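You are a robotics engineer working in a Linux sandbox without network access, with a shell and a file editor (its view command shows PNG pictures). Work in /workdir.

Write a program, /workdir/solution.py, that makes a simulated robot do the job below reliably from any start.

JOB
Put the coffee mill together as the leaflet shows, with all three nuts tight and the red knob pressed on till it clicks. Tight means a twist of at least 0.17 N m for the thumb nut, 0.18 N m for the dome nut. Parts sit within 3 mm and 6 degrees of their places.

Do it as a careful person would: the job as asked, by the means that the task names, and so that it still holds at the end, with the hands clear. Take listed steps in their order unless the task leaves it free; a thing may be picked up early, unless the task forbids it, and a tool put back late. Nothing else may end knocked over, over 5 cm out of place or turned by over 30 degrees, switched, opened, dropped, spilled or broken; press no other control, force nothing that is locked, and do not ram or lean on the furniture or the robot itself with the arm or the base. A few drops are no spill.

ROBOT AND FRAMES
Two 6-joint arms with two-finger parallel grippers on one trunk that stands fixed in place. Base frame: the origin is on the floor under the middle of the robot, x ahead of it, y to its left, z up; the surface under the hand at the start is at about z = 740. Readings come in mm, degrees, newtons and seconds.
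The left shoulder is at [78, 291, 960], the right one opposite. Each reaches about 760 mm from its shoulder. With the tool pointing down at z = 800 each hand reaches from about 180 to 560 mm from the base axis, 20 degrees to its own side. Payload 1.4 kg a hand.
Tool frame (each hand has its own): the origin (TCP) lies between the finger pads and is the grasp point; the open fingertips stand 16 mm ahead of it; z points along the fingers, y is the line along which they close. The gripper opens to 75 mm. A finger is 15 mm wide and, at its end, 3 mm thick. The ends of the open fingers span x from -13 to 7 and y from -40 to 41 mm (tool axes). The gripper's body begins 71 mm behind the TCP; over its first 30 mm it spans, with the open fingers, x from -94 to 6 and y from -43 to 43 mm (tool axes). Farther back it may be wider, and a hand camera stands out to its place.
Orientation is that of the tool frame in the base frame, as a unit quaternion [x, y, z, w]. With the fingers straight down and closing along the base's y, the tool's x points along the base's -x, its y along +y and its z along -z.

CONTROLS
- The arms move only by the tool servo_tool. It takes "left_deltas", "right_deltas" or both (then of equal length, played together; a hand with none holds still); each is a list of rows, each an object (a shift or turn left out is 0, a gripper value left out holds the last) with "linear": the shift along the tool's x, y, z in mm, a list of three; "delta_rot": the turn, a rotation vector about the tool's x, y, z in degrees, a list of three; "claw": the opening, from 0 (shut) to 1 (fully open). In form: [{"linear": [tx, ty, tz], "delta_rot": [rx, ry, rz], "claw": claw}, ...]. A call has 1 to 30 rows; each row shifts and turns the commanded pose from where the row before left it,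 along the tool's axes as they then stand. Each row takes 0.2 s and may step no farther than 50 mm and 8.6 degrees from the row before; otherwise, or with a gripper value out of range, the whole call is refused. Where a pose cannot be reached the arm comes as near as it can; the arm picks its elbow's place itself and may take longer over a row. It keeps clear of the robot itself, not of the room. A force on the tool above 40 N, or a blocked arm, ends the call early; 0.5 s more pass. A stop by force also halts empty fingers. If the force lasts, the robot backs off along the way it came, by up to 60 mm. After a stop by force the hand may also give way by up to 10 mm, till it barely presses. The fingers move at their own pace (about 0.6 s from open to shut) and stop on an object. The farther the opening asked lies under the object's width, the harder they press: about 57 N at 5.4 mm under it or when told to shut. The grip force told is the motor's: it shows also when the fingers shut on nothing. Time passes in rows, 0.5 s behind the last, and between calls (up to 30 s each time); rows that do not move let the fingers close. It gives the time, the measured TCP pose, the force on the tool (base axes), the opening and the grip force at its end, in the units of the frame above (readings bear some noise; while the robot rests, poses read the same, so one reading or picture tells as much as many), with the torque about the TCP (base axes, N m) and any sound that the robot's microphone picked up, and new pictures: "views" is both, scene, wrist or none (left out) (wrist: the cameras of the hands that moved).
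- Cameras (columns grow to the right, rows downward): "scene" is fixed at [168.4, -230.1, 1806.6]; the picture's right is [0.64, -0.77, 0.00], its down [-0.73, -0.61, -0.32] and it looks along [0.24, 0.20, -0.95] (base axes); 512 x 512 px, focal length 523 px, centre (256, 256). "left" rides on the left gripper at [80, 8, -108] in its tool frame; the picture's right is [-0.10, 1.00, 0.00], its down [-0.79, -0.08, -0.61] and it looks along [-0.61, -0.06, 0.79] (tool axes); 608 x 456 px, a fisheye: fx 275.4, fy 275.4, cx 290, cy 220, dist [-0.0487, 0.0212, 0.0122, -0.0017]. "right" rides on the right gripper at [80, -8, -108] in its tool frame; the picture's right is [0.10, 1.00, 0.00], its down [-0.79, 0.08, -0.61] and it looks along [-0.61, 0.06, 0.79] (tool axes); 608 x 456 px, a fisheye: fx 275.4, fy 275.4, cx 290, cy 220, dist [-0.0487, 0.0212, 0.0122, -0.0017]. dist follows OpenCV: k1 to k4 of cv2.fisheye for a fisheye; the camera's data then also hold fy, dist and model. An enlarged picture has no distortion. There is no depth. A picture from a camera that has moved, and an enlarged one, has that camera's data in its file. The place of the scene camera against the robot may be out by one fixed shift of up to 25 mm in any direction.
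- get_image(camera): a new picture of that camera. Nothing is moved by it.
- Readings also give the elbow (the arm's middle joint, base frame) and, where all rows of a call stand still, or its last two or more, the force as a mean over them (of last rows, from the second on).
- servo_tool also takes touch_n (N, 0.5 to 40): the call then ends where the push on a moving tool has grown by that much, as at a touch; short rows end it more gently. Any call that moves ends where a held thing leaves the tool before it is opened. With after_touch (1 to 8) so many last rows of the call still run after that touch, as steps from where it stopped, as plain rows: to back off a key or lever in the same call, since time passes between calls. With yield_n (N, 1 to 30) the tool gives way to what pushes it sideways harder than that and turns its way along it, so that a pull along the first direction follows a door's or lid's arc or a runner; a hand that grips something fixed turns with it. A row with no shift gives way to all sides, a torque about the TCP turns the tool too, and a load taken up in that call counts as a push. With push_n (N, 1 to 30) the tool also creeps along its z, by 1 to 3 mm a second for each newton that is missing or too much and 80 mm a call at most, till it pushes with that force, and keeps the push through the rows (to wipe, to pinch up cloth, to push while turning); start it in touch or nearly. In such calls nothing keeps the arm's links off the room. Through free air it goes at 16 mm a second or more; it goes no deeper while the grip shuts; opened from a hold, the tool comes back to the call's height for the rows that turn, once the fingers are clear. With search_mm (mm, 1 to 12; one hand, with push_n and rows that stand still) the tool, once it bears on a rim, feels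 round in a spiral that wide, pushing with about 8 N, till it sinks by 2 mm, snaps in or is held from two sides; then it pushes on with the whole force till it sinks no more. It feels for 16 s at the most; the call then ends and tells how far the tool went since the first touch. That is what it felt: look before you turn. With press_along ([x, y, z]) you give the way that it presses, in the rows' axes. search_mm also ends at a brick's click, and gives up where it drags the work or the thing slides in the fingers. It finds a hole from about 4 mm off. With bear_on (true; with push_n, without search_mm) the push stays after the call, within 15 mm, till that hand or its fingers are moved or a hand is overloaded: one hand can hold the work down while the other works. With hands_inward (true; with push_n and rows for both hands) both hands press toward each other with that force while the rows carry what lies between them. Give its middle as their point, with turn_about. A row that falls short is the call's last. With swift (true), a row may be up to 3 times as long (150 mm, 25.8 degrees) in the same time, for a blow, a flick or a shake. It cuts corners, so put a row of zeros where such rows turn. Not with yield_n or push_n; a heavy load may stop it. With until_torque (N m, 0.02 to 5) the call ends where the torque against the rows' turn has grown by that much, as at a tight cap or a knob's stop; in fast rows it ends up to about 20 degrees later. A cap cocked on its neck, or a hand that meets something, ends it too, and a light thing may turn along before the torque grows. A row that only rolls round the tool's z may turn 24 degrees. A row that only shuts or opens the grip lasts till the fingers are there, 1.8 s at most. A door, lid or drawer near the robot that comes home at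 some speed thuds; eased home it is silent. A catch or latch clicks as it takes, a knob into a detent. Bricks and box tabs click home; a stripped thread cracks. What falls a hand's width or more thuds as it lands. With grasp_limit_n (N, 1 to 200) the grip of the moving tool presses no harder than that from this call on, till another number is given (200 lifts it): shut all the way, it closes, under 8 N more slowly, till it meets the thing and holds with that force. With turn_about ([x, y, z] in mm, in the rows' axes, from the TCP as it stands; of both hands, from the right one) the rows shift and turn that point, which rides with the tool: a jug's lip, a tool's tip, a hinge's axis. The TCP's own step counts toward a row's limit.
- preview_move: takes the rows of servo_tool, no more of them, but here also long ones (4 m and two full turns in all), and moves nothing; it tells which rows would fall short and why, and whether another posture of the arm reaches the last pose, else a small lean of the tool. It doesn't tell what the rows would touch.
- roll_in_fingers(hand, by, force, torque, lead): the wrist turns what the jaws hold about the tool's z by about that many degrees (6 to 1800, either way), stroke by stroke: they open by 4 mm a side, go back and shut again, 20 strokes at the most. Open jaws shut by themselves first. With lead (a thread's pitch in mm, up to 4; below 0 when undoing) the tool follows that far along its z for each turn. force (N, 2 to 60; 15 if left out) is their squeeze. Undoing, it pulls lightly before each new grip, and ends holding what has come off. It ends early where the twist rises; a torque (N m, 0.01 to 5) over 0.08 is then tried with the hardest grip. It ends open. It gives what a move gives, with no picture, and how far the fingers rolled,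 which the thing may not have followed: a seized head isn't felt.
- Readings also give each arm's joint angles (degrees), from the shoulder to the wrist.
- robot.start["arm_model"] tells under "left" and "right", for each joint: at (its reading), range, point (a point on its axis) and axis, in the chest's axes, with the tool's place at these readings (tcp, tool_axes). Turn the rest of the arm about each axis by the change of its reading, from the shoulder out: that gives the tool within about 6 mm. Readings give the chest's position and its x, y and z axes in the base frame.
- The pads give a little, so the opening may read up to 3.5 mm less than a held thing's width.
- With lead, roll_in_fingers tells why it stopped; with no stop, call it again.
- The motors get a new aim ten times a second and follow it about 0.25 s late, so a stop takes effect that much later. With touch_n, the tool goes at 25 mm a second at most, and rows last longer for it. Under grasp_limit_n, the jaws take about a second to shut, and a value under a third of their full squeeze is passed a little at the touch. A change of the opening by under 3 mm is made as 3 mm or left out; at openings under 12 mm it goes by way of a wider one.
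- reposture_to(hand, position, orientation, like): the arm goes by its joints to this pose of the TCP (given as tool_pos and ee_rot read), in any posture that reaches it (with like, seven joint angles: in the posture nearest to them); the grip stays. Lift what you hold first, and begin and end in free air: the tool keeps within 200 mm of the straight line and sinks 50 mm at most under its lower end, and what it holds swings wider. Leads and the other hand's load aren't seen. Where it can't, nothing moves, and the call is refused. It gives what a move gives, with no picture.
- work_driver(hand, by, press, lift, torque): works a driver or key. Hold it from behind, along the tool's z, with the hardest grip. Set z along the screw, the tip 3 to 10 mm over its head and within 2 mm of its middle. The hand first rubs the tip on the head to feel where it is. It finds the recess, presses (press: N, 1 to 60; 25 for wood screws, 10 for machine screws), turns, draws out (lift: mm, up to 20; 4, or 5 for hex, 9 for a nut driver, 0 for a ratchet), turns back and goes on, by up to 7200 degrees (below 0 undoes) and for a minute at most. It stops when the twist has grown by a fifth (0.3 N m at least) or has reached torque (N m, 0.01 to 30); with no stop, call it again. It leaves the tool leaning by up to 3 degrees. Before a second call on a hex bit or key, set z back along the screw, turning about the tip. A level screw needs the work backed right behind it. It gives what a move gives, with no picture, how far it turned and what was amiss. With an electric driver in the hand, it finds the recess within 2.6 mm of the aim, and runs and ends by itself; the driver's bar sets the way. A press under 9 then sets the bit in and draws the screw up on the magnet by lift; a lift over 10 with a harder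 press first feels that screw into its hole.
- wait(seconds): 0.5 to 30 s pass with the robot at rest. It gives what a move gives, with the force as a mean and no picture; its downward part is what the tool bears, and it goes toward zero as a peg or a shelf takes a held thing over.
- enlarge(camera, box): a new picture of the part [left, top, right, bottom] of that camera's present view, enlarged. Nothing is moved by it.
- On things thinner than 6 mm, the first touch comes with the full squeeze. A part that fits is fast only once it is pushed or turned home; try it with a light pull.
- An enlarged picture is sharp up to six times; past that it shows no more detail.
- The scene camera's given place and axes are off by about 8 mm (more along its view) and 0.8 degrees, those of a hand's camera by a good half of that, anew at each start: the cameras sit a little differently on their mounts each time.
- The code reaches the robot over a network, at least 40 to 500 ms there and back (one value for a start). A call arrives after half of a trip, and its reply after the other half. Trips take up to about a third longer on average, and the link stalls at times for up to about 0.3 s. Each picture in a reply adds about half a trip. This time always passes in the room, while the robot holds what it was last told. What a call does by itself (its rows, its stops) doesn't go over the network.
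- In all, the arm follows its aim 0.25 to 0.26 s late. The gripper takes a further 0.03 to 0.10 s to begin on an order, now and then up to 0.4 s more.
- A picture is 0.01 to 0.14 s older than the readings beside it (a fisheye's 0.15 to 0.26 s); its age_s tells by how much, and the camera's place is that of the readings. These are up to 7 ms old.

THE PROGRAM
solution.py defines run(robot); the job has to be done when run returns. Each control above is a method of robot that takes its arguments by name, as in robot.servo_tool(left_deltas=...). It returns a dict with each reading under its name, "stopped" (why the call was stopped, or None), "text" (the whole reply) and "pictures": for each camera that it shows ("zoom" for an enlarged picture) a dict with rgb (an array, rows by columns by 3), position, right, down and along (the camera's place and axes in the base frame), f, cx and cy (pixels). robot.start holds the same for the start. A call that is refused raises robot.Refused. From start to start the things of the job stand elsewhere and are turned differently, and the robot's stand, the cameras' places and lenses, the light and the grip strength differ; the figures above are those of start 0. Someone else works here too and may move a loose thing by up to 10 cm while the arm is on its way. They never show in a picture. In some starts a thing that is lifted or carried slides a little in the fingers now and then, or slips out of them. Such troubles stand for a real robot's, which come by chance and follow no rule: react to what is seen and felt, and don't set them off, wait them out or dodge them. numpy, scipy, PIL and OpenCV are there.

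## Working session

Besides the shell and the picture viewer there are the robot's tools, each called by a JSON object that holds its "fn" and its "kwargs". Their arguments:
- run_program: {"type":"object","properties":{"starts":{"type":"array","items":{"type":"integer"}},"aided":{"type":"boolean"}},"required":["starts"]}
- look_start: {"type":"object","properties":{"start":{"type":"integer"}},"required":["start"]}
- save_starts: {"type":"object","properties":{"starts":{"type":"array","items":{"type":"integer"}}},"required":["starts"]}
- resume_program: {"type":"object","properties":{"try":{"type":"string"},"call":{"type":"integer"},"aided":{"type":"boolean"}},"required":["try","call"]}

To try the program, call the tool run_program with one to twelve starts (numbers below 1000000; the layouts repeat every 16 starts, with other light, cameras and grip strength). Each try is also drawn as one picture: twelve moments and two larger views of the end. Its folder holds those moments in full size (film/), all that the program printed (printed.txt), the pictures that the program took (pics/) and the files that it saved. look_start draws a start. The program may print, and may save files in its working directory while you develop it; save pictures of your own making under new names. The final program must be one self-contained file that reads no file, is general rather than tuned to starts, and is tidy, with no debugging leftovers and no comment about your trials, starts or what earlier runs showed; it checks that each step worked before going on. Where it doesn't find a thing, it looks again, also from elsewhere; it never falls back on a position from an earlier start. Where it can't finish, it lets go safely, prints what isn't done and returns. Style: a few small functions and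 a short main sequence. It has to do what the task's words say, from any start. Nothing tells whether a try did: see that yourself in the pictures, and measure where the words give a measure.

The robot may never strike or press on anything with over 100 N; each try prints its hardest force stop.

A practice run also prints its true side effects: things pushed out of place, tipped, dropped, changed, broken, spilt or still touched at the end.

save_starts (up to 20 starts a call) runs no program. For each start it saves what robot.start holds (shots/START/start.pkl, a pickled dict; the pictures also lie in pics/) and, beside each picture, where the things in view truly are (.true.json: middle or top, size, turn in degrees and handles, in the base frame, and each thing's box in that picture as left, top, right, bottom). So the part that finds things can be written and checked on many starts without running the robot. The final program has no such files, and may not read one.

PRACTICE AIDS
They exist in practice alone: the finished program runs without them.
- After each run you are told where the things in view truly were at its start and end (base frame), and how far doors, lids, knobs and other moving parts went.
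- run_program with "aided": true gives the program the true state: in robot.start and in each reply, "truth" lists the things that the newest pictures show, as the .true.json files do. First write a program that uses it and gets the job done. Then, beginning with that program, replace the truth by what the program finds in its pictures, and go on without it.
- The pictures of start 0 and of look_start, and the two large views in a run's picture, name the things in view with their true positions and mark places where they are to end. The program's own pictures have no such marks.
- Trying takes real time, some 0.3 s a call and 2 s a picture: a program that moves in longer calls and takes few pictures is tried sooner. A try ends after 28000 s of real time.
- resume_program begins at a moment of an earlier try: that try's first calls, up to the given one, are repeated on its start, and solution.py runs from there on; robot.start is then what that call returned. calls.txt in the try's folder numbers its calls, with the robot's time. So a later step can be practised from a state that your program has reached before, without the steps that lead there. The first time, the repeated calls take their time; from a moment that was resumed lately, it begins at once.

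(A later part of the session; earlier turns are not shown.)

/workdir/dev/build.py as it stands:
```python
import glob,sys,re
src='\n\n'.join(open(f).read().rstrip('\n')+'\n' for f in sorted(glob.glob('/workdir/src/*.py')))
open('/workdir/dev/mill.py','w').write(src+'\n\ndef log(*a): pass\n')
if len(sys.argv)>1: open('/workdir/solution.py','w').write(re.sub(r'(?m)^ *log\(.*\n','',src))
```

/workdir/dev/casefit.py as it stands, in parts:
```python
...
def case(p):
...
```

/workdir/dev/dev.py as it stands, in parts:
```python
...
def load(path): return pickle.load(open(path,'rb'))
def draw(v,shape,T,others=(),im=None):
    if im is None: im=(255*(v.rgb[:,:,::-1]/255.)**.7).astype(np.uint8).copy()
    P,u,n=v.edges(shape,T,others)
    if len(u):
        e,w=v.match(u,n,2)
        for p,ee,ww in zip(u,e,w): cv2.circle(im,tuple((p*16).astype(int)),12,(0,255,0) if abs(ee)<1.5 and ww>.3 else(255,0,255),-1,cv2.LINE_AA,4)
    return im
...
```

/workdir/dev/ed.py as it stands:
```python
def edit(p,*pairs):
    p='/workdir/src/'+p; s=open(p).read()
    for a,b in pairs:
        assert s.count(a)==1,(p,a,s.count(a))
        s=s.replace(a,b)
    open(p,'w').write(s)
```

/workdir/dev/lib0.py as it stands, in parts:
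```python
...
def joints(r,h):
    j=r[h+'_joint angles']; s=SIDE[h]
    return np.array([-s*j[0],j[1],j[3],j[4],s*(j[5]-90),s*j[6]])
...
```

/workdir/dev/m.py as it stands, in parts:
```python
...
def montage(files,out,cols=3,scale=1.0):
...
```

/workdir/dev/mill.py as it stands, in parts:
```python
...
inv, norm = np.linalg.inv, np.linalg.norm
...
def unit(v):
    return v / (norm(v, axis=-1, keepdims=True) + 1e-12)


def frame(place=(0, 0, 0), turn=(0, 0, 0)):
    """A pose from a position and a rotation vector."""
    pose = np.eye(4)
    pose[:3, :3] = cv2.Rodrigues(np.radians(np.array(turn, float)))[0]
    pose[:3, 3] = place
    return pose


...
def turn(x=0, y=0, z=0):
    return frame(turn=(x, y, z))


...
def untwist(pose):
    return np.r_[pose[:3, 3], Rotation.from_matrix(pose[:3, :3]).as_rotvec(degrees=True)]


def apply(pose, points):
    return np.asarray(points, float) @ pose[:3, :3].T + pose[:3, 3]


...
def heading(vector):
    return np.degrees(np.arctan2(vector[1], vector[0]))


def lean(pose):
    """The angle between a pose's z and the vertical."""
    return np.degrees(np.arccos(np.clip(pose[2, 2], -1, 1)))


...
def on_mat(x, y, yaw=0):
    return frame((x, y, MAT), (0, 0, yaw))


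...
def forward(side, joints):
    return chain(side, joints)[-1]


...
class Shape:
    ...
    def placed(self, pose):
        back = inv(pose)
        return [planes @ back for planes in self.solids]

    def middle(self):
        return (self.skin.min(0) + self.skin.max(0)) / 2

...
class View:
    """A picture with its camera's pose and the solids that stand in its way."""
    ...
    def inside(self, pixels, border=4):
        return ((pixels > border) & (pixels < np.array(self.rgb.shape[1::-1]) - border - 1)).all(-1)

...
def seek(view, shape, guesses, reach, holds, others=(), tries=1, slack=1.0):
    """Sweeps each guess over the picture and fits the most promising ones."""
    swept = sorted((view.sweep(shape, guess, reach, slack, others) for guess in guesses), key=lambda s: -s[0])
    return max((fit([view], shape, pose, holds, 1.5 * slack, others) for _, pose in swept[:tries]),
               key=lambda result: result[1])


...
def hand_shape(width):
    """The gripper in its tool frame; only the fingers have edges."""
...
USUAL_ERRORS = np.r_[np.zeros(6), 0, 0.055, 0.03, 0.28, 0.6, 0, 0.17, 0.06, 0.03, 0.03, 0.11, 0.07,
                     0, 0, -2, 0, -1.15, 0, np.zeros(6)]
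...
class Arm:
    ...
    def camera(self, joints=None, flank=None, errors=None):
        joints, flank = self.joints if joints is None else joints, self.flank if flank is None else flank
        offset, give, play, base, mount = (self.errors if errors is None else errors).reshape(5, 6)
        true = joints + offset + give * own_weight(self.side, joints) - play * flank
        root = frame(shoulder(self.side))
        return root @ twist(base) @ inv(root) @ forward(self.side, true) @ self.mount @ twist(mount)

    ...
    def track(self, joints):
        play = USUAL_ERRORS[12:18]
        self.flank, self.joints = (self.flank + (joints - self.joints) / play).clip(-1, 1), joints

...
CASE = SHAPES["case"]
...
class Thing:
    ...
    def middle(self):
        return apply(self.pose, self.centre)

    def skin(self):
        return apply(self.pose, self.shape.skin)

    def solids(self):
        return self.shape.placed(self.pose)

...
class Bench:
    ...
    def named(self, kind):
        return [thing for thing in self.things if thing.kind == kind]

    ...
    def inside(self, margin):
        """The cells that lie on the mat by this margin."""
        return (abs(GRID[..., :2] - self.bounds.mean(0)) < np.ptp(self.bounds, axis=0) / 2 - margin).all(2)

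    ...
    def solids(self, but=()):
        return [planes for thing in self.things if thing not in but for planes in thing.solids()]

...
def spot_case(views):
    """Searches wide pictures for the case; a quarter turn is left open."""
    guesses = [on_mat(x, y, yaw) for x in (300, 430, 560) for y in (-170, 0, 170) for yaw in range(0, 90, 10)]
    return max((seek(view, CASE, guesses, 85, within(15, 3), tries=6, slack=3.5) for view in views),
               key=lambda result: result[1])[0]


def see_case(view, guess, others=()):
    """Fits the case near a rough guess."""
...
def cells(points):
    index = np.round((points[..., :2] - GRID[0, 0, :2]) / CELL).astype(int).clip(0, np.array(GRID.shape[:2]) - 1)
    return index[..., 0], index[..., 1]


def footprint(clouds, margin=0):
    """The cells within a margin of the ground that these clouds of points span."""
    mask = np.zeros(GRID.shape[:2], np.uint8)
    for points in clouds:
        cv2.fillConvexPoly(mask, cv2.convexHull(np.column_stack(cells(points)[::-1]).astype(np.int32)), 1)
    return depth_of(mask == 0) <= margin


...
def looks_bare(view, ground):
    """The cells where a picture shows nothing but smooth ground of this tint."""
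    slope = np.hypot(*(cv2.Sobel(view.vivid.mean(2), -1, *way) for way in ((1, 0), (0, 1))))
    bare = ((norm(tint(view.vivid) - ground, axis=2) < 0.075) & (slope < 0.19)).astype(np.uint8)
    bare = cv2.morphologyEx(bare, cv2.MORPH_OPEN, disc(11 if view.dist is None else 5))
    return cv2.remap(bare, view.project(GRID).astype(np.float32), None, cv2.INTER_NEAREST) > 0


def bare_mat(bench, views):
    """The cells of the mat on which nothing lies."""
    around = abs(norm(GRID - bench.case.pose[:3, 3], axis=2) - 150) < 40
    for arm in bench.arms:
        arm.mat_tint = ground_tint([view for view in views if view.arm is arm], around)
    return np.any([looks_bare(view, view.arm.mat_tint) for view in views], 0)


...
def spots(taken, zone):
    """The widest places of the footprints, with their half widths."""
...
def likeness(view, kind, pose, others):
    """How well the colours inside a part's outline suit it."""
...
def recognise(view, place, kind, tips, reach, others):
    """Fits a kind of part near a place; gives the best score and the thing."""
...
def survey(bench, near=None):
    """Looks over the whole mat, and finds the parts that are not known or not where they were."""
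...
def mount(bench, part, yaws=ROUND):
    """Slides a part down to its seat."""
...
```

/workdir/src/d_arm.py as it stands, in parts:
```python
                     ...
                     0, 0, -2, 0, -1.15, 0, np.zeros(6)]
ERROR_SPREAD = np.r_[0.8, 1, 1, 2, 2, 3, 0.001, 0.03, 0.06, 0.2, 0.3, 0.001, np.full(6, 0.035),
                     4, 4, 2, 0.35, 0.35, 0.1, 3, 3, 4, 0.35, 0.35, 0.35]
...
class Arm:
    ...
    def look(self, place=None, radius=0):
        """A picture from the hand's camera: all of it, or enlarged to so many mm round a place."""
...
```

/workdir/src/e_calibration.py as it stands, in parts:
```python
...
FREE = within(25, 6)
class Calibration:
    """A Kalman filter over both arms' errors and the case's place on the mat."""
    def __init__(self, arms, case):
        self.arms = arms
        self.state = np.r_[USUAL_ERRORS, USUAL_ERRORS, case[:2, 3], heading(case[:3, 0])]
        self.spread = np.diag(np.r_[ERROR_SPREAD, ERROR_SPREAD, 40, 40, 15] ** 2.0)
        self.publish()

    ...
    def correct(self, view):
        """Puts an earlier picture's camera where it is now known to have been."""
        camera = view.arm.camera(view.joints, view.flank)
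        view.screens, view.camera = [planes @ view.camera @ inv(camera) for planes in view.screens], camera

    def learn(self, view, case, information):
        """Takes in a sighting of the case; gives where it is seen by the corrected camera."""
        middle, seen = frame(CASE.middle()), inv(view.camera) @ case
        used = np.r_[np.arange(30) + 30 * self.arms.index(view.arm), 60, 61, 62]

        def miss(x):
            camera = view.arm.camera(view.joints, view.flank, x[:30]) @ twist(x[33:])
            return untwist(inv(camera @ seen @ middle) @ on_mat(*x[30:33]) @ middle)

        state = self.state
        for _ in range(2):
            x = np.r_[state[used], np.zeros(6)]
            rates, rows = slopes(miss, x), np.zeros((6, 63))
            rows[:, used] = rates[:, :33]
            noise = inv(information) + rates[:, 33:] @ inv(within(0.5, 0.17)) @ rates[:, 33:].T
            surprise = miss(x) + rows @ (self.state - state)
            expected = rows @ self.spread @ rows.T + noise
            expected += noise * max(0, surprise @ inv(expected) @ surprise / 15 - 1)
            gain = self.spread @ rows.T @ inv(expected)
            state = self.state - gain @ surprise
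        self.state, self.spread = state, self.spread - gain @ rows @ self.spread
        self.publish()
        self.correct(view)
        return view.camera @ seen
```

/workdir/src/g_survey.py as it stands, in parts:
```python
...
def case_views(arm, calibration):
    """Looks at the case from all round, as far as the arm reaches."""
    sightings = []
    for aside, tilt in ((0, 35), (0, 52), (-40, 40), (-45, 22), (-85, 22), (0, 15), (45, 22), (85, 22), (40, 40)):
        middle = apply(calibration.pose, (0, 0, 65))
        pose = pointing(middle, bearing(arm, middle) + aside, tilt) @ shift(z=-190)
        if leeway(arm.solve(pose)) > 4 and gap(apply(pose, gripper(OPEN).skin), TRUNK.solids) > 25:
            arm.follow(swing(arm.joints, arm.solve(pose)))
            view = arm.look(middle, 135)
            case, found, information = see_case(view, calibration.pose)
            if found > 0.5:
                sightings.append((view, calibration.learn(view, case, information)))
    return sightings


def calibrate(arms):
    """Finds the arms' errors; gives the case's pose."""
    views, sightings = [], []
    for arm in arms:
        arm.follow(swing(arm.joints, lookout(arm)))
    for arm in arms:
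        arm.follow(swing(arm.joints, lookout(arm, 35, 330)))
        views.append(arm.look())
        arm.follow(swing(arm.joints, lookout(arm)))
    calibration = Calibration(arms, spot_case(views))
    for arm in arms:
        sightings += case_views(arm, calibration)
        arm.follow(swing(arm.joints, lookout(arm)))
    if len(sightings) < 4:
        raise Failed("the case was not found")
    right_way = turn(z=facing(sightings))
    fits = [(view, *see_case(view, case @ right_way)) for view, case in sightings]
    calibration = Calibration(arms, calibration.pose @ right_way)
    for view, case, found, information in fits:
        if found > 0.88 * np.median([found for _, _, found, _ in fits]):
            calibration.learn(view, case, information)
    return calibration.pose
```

View /workdir/dev/m.png

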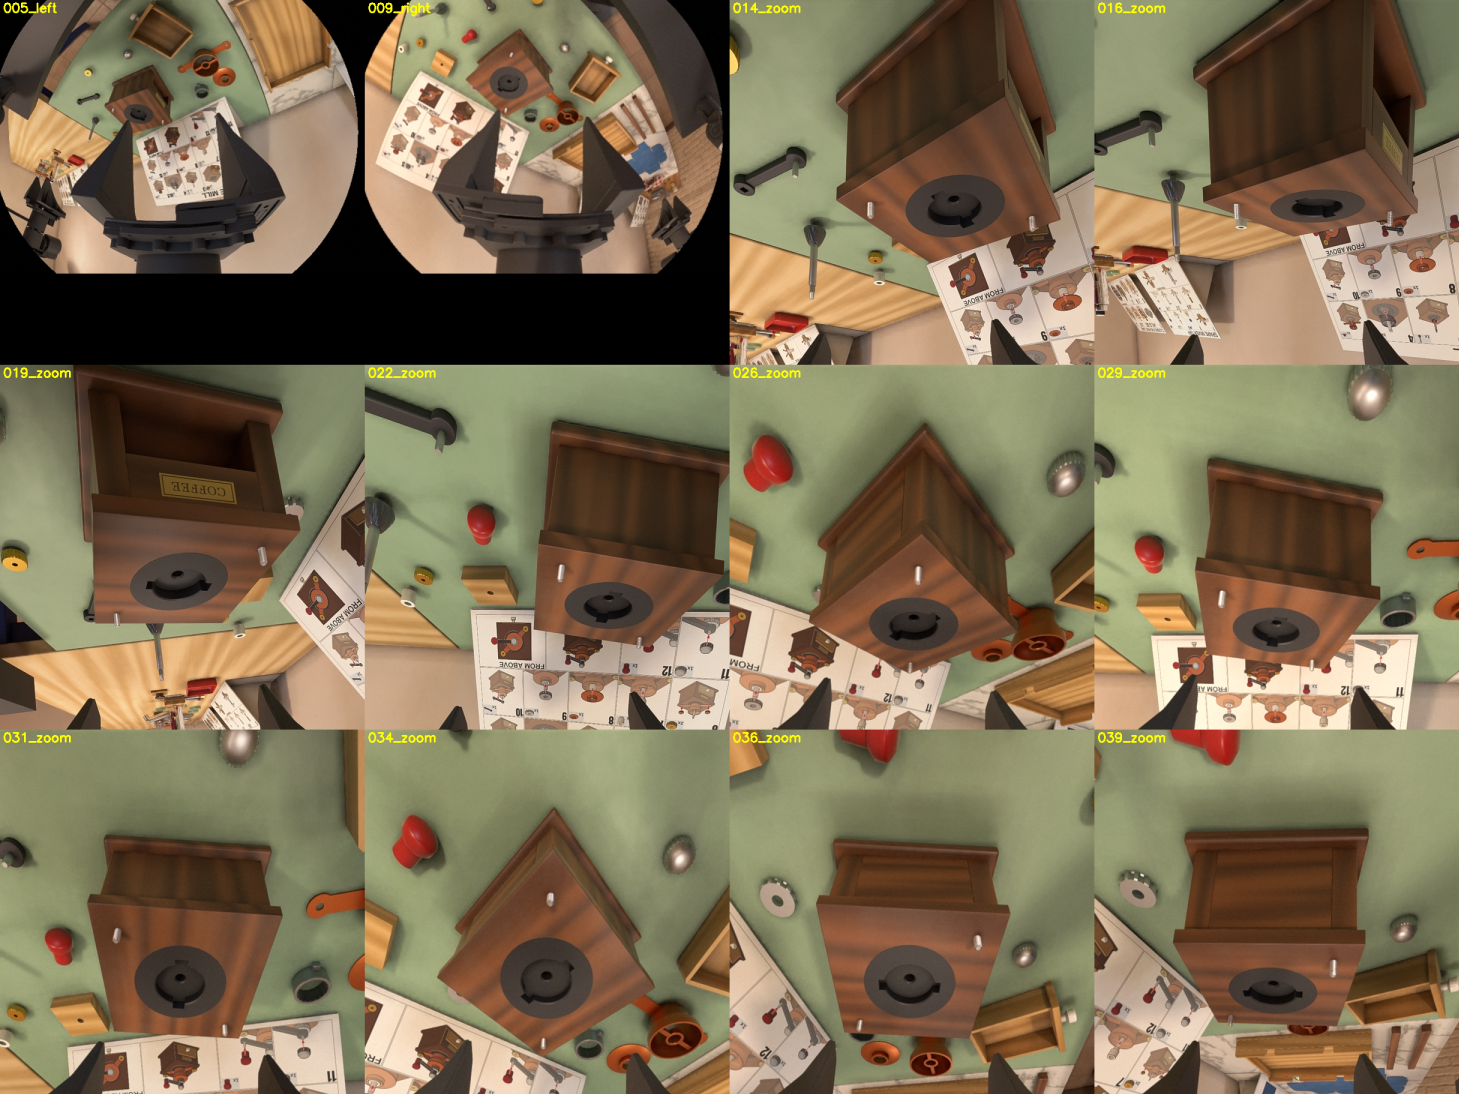

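```bash
cd /workdir/dev; cat > rep.py <<'E'
"""rebuilds the views of a run from its pictures"""
from dev import *
import glob,json
def picture(f):
    d=json.load(open(f[:-4]+'.json')); d['rgb']=cv2.imread(f)[:,:,::-1].copy(); return d
def views(run,arms,upto=10**9,since=0):
    run='/workdir/runs/'+run
    calls=[int(l.split()[0]) for l in open(run+'/calls.txt') if l.split()[-1] in('get_image','enlarge')]
    pics=sorted([f for f in glob.glob(run+'/pics/*.png') if not os.path.basename(f).startswith('000')],key=lambda f:int(os.path.basename(f).split('_')[0]))
    J=np.loadtxt(run+'/joints.txt',ndmin=2); calls=calls[len(calls)-len(pics):] if len(calls)>len(pics) else calls
    out={}; k=0
    for n,f in zip(calls,pics):
        if n>upto: break
        while k<len(J) and J[k,0]<n:
            a=arms[int(J[k,2]<0)]; a.track(J[k,3:9]); a.width=J[k,21]; k+=1
        if n<since: continue
        p=picture(f); a=min(arms,key=lambda a:norm(apply(forward(a.side,a.joints),a.mount[:3,3])-p['position']))
        v=View(p,a.camera(),hand_shape(round(a.width)).placed(a.pose)); v.arm,v.joints,v.flank=a,a.joints,a.flank; out[n]=v
    return out
def show(ims,cols=4,scale=.6):
    import m; m.montage([np.ascontiguousarray(i[::-1,::-1]) for i in ims],'/workdir/dev/m.png',cols,scale)
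E
cat > t.py <<'E'
from rep import *
n,b=load('/workdir/runs/029_start3/cal.pkl')
true=b.case.pose
for a in b.arms: a.errors=USUAL_ERRORS.copy()
V=views('029_start3',b.arms,30)
c=spot_case([V[4],V[7]]); print(c[:3,3],heading(c[:3,0]),lean(c))
ims=[]
for k in(10,12,14,16,19,21):
    for g in (on_mat(*c[:2,3],heading(c[:3,0])),true):
        p,f,I=see_case(V[k],g); print(k,f,untwist(inv(g)@p)); ims.append(draw(V[k],CASE,p))
show(ims)
E
python t.py
```

```text
[ 427.75 -116.92  743.  ] 74.89441296220404 1.3902081555436492
10 0.2980764426783387 [ 50.24   1.99 -18.58  -1.97  -3.07  -4.61]
10 0.37716905724586536 [ 15.1  -44.52  -9.52  -0.9   -0.84  -3.49]
12 0.29162388017317886 [-23.01  33.29 -17.34   0.83  -1.37  -0.1 ]
12 0.282159711372095 [ 17.46 -24.37 -14.54  -1.34   0.86  -0.18]
14 0.43053062328737746 [ 27.06  17.65 -18.95   4.01   0.04  -1.74]
14 0.42157497990188925 [ 13.71 -28.9  -13.78  -1.2   -2.44   1.43]
16 0.3563718926004643 [ 51.04  11.91 -14.21   1.63  -8.49  -2.88]
16 0.2804380925755855 [ 25.71 -38.69   5.68  -1.08  -1.71  -3.88]
19 0.8243548079865237 [ 1.92  3.23  0.18 -0.37  0.85 -0.15]
19 0.8831589830105704 [ 2.35  5.37  0.25  0.85  0.35 -0.82]
21 0.8622401303287816 [ 7.13 -0.95  2.91 -1.04  0.38  0.35]
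21 0.9282849406344633 [-1.89  0.17  2.93  0.39  1.02 -0.35]
```

View /workdir/dev/m.png

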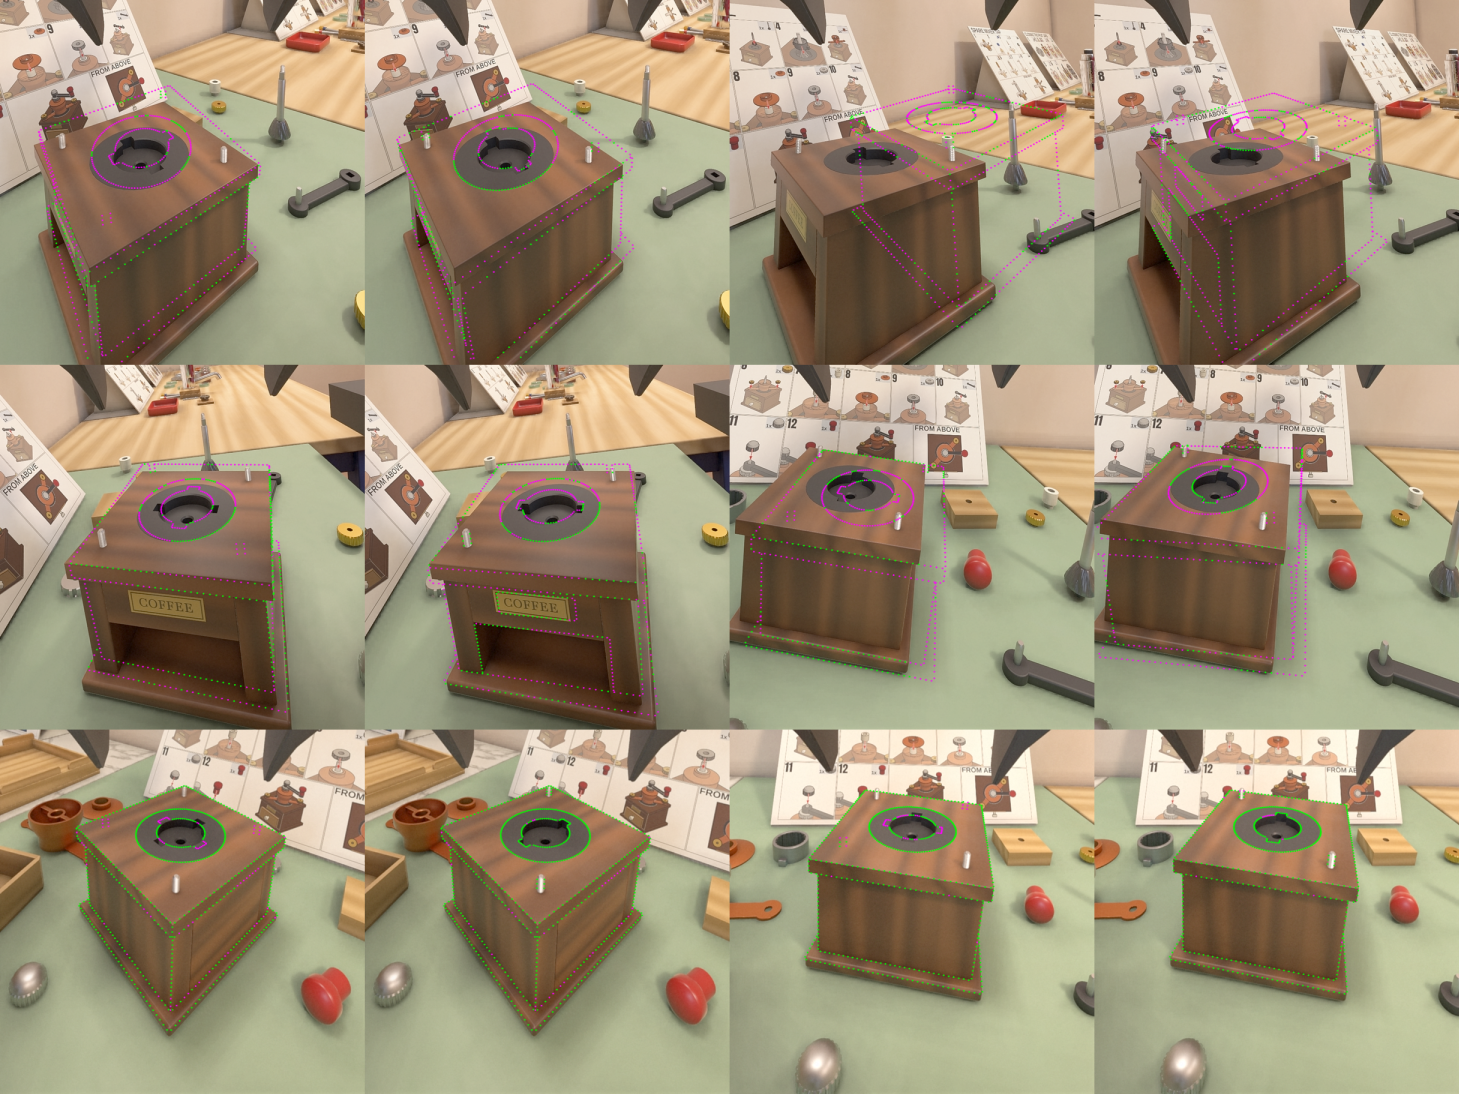

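```bash
cd /workdir/dev; cat > t.py <<'E'
from rep import *
n,b=load('/workdir/runs/029_start3/cal.pkl')
true=b.case.pose
for a in b.arms: a.errors=USUAL_ERRORS.copy()
V=views('029_start3',b.arms,30)
ims=[]
for k in(4,10,12,14,16):
    view=V[k]; middle = frame(apply(true, CASE.middle())); sight = unit(middle[:3, 3] - view.camera[:3, 3])
    gs=[middle @ frame(sight * depth, sight * roll)@turn(z=y) @ inv(middle) @ true for roll in (-8,-4,0,4,8) for depth in (-20, 0, 20,40,60) for y in(-10,0,10)]
    p=seek(view,CASE,gs,75,FREE,(),tries=6,slack=3)[0]
    p,f,I=see_case(view,p); print(k,f,untwist(inv(middle)@p@inv(true)@middle),'camera err',untwist(inv(view.camera)@true@inv(p)@view.camera),view.joints); ims.append(draw(V[k],CASE,p))
show(ims)
E
time python t.py
```

```text
4 0.8183746786841034 [-30.37  42.62 -27.79   7.1    5.81  -3.56] camera err [-21.89 -21.15   8.63  -9.     1.63  -3.65] [-34.9   15.21  73.01  82.87  -0.87  -0.78]
10 0.8925301459287224 [  3.65  47.15 -23.96   8.33   2.95  -2.28] camera err [-29.78  -1.81   6.53  -8.34   1.8   -3.22] [-48.15  16.65  94.16  34.5   -1.7   -0.63]
12 0.4616127278060834 [  8.91  30.74 -43.2    3.9    3.19 -10.08] camera err [-71.04  25.54  14.57  -4.27  10.43  -0.1 ] [-48.39   0.54 131.07  -3.24  -0.26   0.8 ]
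14 0.43291236020332247 [ -6.16  25.38 -13.8   -1.41   4.35  -2.93] camera err [-17.57  25.85  26.83   1.79   3.68   3.56] [-31.33  27.94  80.88  46.68 -33.49 -49.47]
16 0.9419271349720404 [ 12.61  52.79 -13.16  10.67   2.3   -2.49] camera err [-30.12   0.72 -14.94  -4.5    0.56 -10.24] [-65.31  26.53  79.76  47.87  31.53  49.96]
real	0m6.297s
user	0m6.182s
sys	0m0.103s
```

View /workdir/dev/m.png

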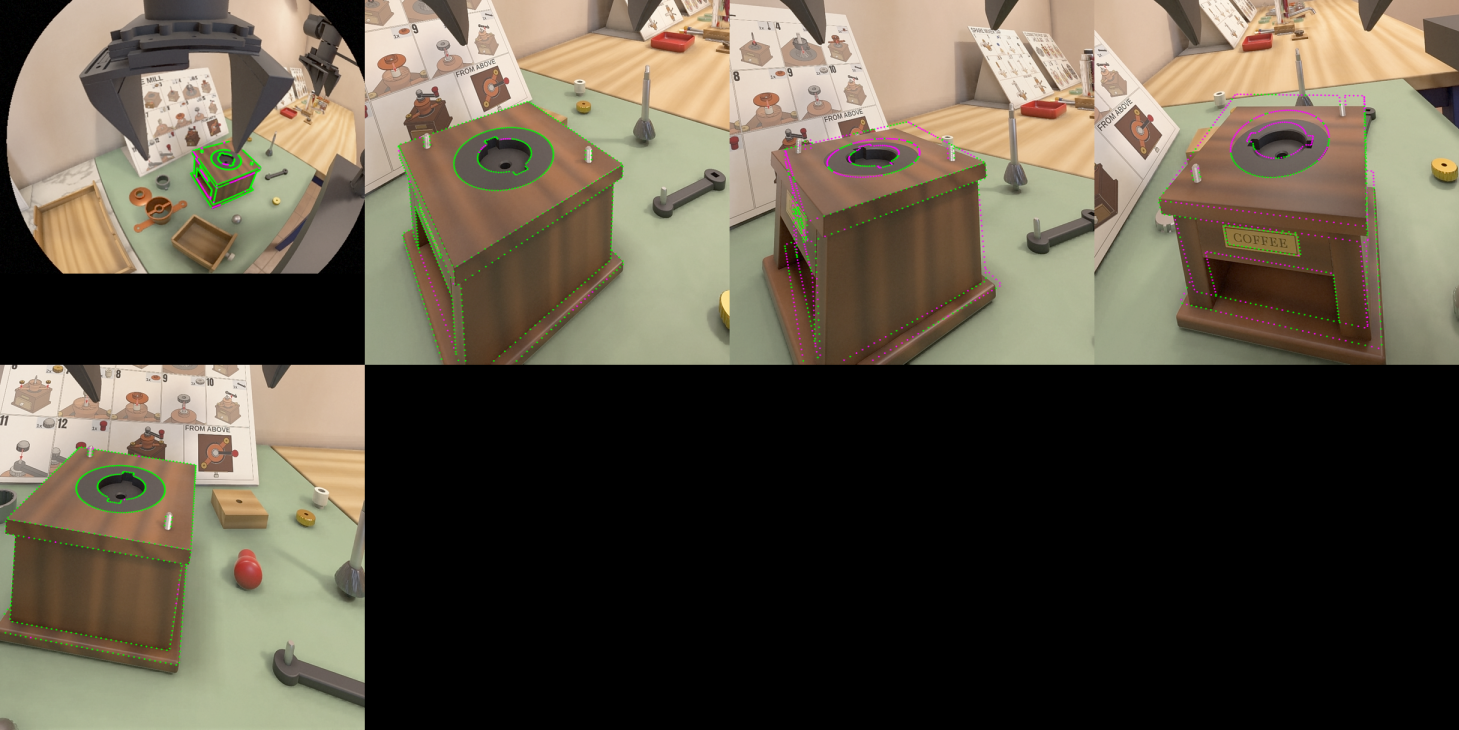

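```bash
cd /workdir/dev; python - <<'E'
from ed import edit
edit('d_arm.py',("np.r_[0.8, 1, 1, 2, 2, 3, 0.001","np.r_[0.8, 1, 1, 3.5, 2.5, 3, 0.001"))
edit('e_calibration.py',('''    def learn(self, view, case, information):''','''    def search(self, view):
        """Looks for the case in a picture, as far round as the filter is unsure, and learns from it."""
        self.correct(view)
        first = 30 * self.arms.index(view.arm)
        guesses = [view.camera @ inv(view.arm.camera(view.joints, view.flank, state[first:first + 30])) @ on_mat(*state[60:])
                   for state in np.random.default_rng(0).multivariate_normal(self.state, 2 * self.spread, 60)]
        pose = seek(view, CASE, guesses, 40, FREE, tries=6, slack=2.5)[0]
        pose, found, information = fit([view], CASE, pose, FREE, 2)
        log("sighting", view.arm.side, found, untwist(inv(self.pose) @ pose))
        return [(view, self.learn(view, pose, information))] if found > 0.6 else []

    def learn(self, view, case, information):'''),
("np.r_[ERROR_SPREAD, ERROR_SPREAD, 40, 40, 15]","np.r_[ERROR_SPREAD, ERROR_SPREAD, 30, 30, 5]"))
edit('g_survey.py',('''            view = arm.look(middle, 135)
            case, found, information = see_case(view, calibration.pose)
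            if found > 0.5:
                sightings.append((view, calibration.learn(view, case, information)))
''','''            sightings += calibration.search(arm.look(middle, 135))
'''),('''    calibration = Calibration(arms, spot_case(views))
''','''    calibration = Calibration(arms, spot_case(views))
    for view in views:
        calibration.search(view)
'''),('''    if len(sightings) < 4:
''','''    if len(sightings) < 4 or len({view.arm for view, _ in sightings}) < 2:
'''),('''        if found > 0.88 * np.median([found for _, _, found, _ in fits]):''','''        if found > 0.88 * np.median([fitted[2] for fitted in fits if fitted[0].arm is view.arm]):'''))
E
cat > t.py <<'E'
from rep import *
for S in(3,1,7,14):
  n,b=load(f'/workdir/runs/029_start{S}/cal.pkl')
  for a in b.arms: a.errors=USUAL_ERRORS.copy()
  V=views(f'029_start{S}',b.arms,n); t0=time.time()
  c=Calibration(b.arms,spot_case([V[4],V[7]]))
  for k in V: c.search(V[k])
  print(c.pose[:2,3],time.time()-t0); print(b.arms[0].errors,b.arms[1].errors,sep='\n')
E
time python t.py
```

```text
[0] sighting left 0.79 [ 46.19  48.44 -26.94   7.44  -5.48  -2.87]
[0] sighting right 0.84 [ 1.69 23.28  2.98 -0.72  1.21  2.6 ]
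[0] sighting left 0.82 [ 14.83 -13.78  -1.76  -0.59  -1.46   0.11]
[0] sighting left 0.79 [-2.57  1.72 -2.82  0.15 -0.1  -0.6 ]
[0] sighting left 0.81 [-0.88  0.51  0.25 -0.08  0.06 -0.04]
[0] sighting left 0.87 [-2.17  0.47 -2.63  0.35 -0.21  0.04]
[0] sighting right 0.82 [-2.43  2.36  2.48 -0.53 -0.07 -0.12]
[0] sighting right 0.86 [ 3.38 -0.19 -0.12 -0.26 -0.55  0.36]
[0] sighting right 0.86 [-0.28 -0.15  0.21 -0.17  0.09  0.14]
[0] sighting right 0.87 [ 0.97  0.64  0.59 -0.08 -0.23  0.09]
[0] sighting right 0.8 [ 4.49  0.35 -0.19 -0.22 -1.12  0.05]
[0] sighting right 0.84 [ 0.7  -0.52  0.21 -0.1  -0.24 -0.12]
[ 442.35 -121.91] 8.958709716796875
[-1.37 -0.25 -0.09 -7.79 -0.61  3.69  0.    0.06  0.03  0.23  0.59  0.    0.14  0.03  0.03  0.02  0.08  0.07 -7.51  2.24 -3.3  -0.34 -0.85 -0.02  0.28 -2.52  2.75 -0.14 -0.05 -0.1 ]
[-1.67 -0.15  0.   -0.42  0.79  0.38  0.    0.05  0.04  0.19  0.73  0.    0.15  0.05  0.04  0.03  0.1   0.07  7.25 -2.15 -1.85 -0.15 -0.94 -0.03 -4.85  1.11  3.52  0.35  0.19  0.31]
[0] sighting left 0.9 [ 0.08 -0.01  6.69 -0.56 -1.91  0.14]
[0] sighting right 0.74 [-12.15   2.96  -5.06  -0.26   0.96   1.62]
[0] sighting left 0.83 [-1.56  2.93  0.24 -0.21 -0.14 -0.34]
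[0] sighting left 0.88 [ 1.24 -2.31  1.38 -0.24 -0.63 -0.1 ]
[0] sighting left 0.86 [-0.57  1.25 -0.37  0.39 -0.09 -0.06]
[0] sighting left 0.84 [-1.66 -1.43  1.18  0.15 -0.16 -0.04]
[0] sighting left 0.83 [-1.45 -1.02 -0.14 -0.18  0.05  0.07]
[0] sighting left 0.79 [-1.12  0.42  0.08  0.03  0.26 -0.05]
[0] sighting left 0.81 [ 0.34 -0.6  -0.2  -0.39 -0.01  0.05]
[0] sighting right 0.76 [ 7.87 -4.67 -0.2  -0.93 -0.18 -0.22]
[0] sighting right 0.76 [ 0.78 -0.82 -0.47 -0.24 -0.29  0.07]
[0] sighting right 0.84 [ 1.39 -1.52 -1.26  0.06  0.32  0.12]
[0] sighting right 0.83 [-0.17  0.36 -0.07  0.12 -0.37  0.24]
[0] sighting right 0.79 [-0.39 -0.47  0.78 -0.29  0.05  0.08]
[0] sighting right 0.77 [ 0.53  1.25  0.4   0.4  -0.1   0.25]
[0] sighting right 0.76 [ 0.33  1.25  0.41  0.39 -0.22  0.11]
[315.76 117.22] 12.68385362625122
[ 0.41  0.23  0.26  1.53 -1.11 -0.25  0.    0.05  0.05  0.45  0.58  0.    0.17  0.06  0.03  0.03  0.09  0.06  3.99  2.84 -2.23  0.23 -1.12  0.01  0.53 -1.82  3.68  0.11 -0.25 -0.21]
[ 1.02  0.09 -0.48 -0.85 -0.85 -2.83  0.    0.06  0.02  0.22  0.71  0.    0.15  0.06  0.02  0.04  0.1   0.07 -3.72 -2.95 -2.12 -0.02 -0.88  0.02 -1.94 -0.38 -3.14 -0.09  0.08  0.19]
[0] sighting left 0.81 [ 0.12 -0.67 13.43 -3.19 -3.55 -0.2 ]
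[0] sighting right 0.76 [42.54  7.45  9.87 -0.42 -5.86  0.65]
[0] sighting left 0.84 [ 0.36  2.93 -1.55 -0.07 -0.2  -0.36]
[0] sighting left 0.8 [ 2.28  1.37 -1.65 -0.19  0.26 -0.01]
[0] sighting left 0.87 [-0.1   0.76  1.44 -0.12  0.15  0.09]
[0] sighting left 0.89 [-1.01 -0.16  0.24  0.03  0.04  0.13]
[0] sighting left 0.82 [-0.32 -2.19 -0.37 -0.14 -0.02 -0.11]
[0] sighting left 0.81 [ 1.92 -0.87 -0.56  0.08 -0.24 -0.25]
[0] sighting right 0.74 [-3.96 -4.3  -0.92 -0.27  0.01  0.52]
[0] sighting right 0.84 [-6.89  6.56 -4.48  1.28  0.76 -0.11]
[0] sighting right 0.83 [-1.89 -0.74 -0.53 -0.16  0.07 -0.08]
[0] sighting right 0.79 [-1.21 -0.47  0.17 -0.12  0.18  0.12]
[0] sighting right 0.75 [ 1.92  1.15  0.15  0.21 -0.21  0.04]
[0] sighting right 0.79 [-1.46 -0.1   1.04 -0.22  0.27 -0.15]
[0] sighting right 0.74 [ 0.88  0.85  0.67  0.34 -0.22  0.15]
[341.62  -2.09] 12.109838008880615
[-0.01  0.12  0.18  4.12  0.58  0.44  0.    0.06  0.04  0.24  0.68  0.    0.17  0.05  0.02  0.03  0.09  0.07 -1.54 -0.49 -2.09  0.04 -0.89 -0.    2.97  3.24  7.17  0.24  0.05 -0.06]
[-0.78  0.32  0.23  4.95  1.57 -0.4   0.    0.05  0.03  0.28  0.56  0.    0.16  0.06  0.02  0.01  0.1   0.06  2.01  0.08 -1.91  0.61 -0.74 -0.01  0.33  0.8   7.98 -0.53  0.3   0.23]
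[0] sighting left 0.84 [ 9.77  8.55 -6.47  2.79  0.38 -2.42]
[0] sighting right 0.86 [-12.38  13.82   3.68  -0.22   0.35   1.92]
[0] sighting left 0.8 [-3.44  0.24  0.12 -0.24  0.95 -0.23]
[0] sighting left 0.84 [-1.07  3.51  2.02  0.17 -0.11 -0.06]
[0] sighting left 0.85 [ 0.16  0.76  1.11  0.06 -0.13 -0.28]
[0] sighting left 0.87 [-1.98  0.69 -0.09 -0.01  0.13  0.08]
[0] sighting left 0.84 [ 0.22 -0.15 -0.61  0.08 -0.41  0.18]
[0] sighting left 0.85 [-1.2  -0.21  0.22  0.15  0.06  0.08]
[0] sighting right 0.82 [ 0.58  2.78  1.49 -0.32 -0.49  0.15]
[0] sighting right 0.87 [-0.34  1.44 -1.55  0.27  0.24  0.16]
[0] sighting right 0.82 [-1.52  0.18 -0.2  -0.37  0.43  0.06]
[0] sighting right 0.87 [-0.15 -0.57 -0.05 -0.09  0.09 -0.19]
[0] sighting right 0.84 [ 0.02  0.54  0.47  0.07  0.24 -0.13]
[0] sighting right 0.84 [ 0.76  1.76 -0.21  0.54 -0.08  0.13]
[0] sighting right 0.83 [ 1.4  -0.39  0.25  0.13 -0.34 -0.07]
[381.97  30.87] 12.531917095184326
[-0.1   0.35 -0.36 -1.93  0.67 -1.81  0.    0.05  0.02  0.33  0.65  0.    0.17  0.04  0.04  0.04  0.09  0.07 -2.04 -1.56 -1.55 -0.12 -1.11 -0.    2.6   1.27 -2.43  0.05  0.13  0.03]
[-0.59 -0.07  0.02 -0.67 -0.04 -3.32  0.    0.05  0.04  0.33  0.69  0.    0.17  0.04  0.03  0.04  0.1   0.06  1.82  1.46 -2.3  -0.1  -1.   -0.01  1.51 -0.58  4.    0.5   0.07  0.06]
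real	0m48.011s
user	0m47.651s
sys	0m0.150s
```

```bash
cd /workdir/dev; cat > t2.py <<'E'
from rep import *
ims=[]
for S in(1,7,14):
  n,b=load(f'/workdir/runs/029_start{S}/survey.pkl'); n=load(f'/workdir/runs/029_start{S}/cal.pkl')[0]
  V=list(views(f'029_start{S}',b.arms,n+17,n+1).values())
  bare=bare_mat(b,V); im=np.dstack([bare*200]*3).astype(np.uint8)
  cnt=np.sum([looks_bare(v,v.arm.mat_tint) for v in V],0)
  im[...,1]=cnt*30
  for p,h in spots(~bare&~footprint([b.case.skin()],4),b.inside(5)): cv2.circle(im,tuple(int(x) for x in cells(p)[::-1]),2,(0,0,255),-1)
  ims.append(im)
  if S==1: raw=[v.rgb[:,:,::-1] for v in V[4:7]]
show([cv2.resize(i,None,fx=1.27,fy=1.27) for i in ims]+raw,3,.8)
E
python t2.py
```

```text
(no output)
```

View /workdir/dev/m.png

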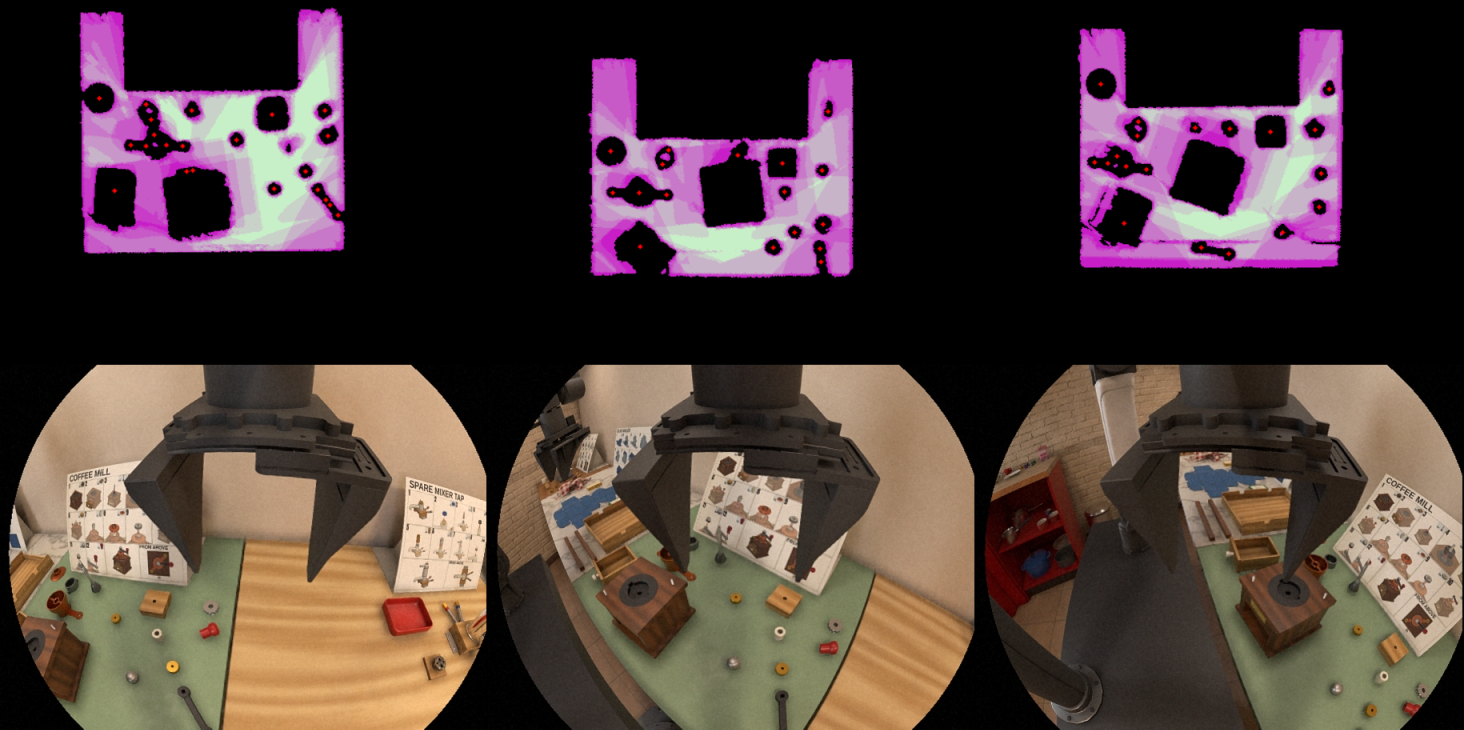

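```bash
cd /workdir/dev; cat > t2.py <<'E'
from rep import *
ims=[]
for S,ks in((1,[(77,'drawer',(350,317)),(70,'dome nut',(355,-75))]),(14,[(80,'crank',(210,45)),(68,'crank',(195,-22)),(71,'dome nut',(600,-270)),(57,'knob',(500,-235))])):
  n,b=load(f'/workdir/runs/029_start{S}/survey.pkl')
  V=views(f'029_start{S}',b.arms,90,50); b.things=[t for t in b.things if t.kind not in KIT]
  for k,kind,p in ks:
    o=b.solids(b.named('kerb')); sc,t=recognise(V[k],np.array([*p,MAT]),kind,LOOKS[kind][2][:1],25,o); print(S,kind,sc,t.middle(),heading(t.pose[:3,0]),likeness(V[k],kind,t.pose,o)); ims.append(draw(V[k],t.shape,t.pose,o))
show(ims,3,.8)
E
python t2.py
```

```text
1 drawer 0.5869313061771283 [316.36 316.71 762.96] -95.09383359898948 -0.0
1 dome nut 0.6978568547156629 [355.54 -78.09 748.4 ] 0.020859689232585084 -0.0
14 crank 0.5662290421949571 [201.5   15.2  752.07] -100.20384442931189 -0.0
14 crank 0.538970719919763 [203.99  21.29 752.34] 80.30366657309919 -0.0
14 dome nut 0.6481768868209058 [ 600.34 -271.43  748.83] -0.015252771523775827 -0.0
14 knob 0.6999779280993864 [ 500.69 -235.18  752.99] 153.22845123968207 -0.0
```

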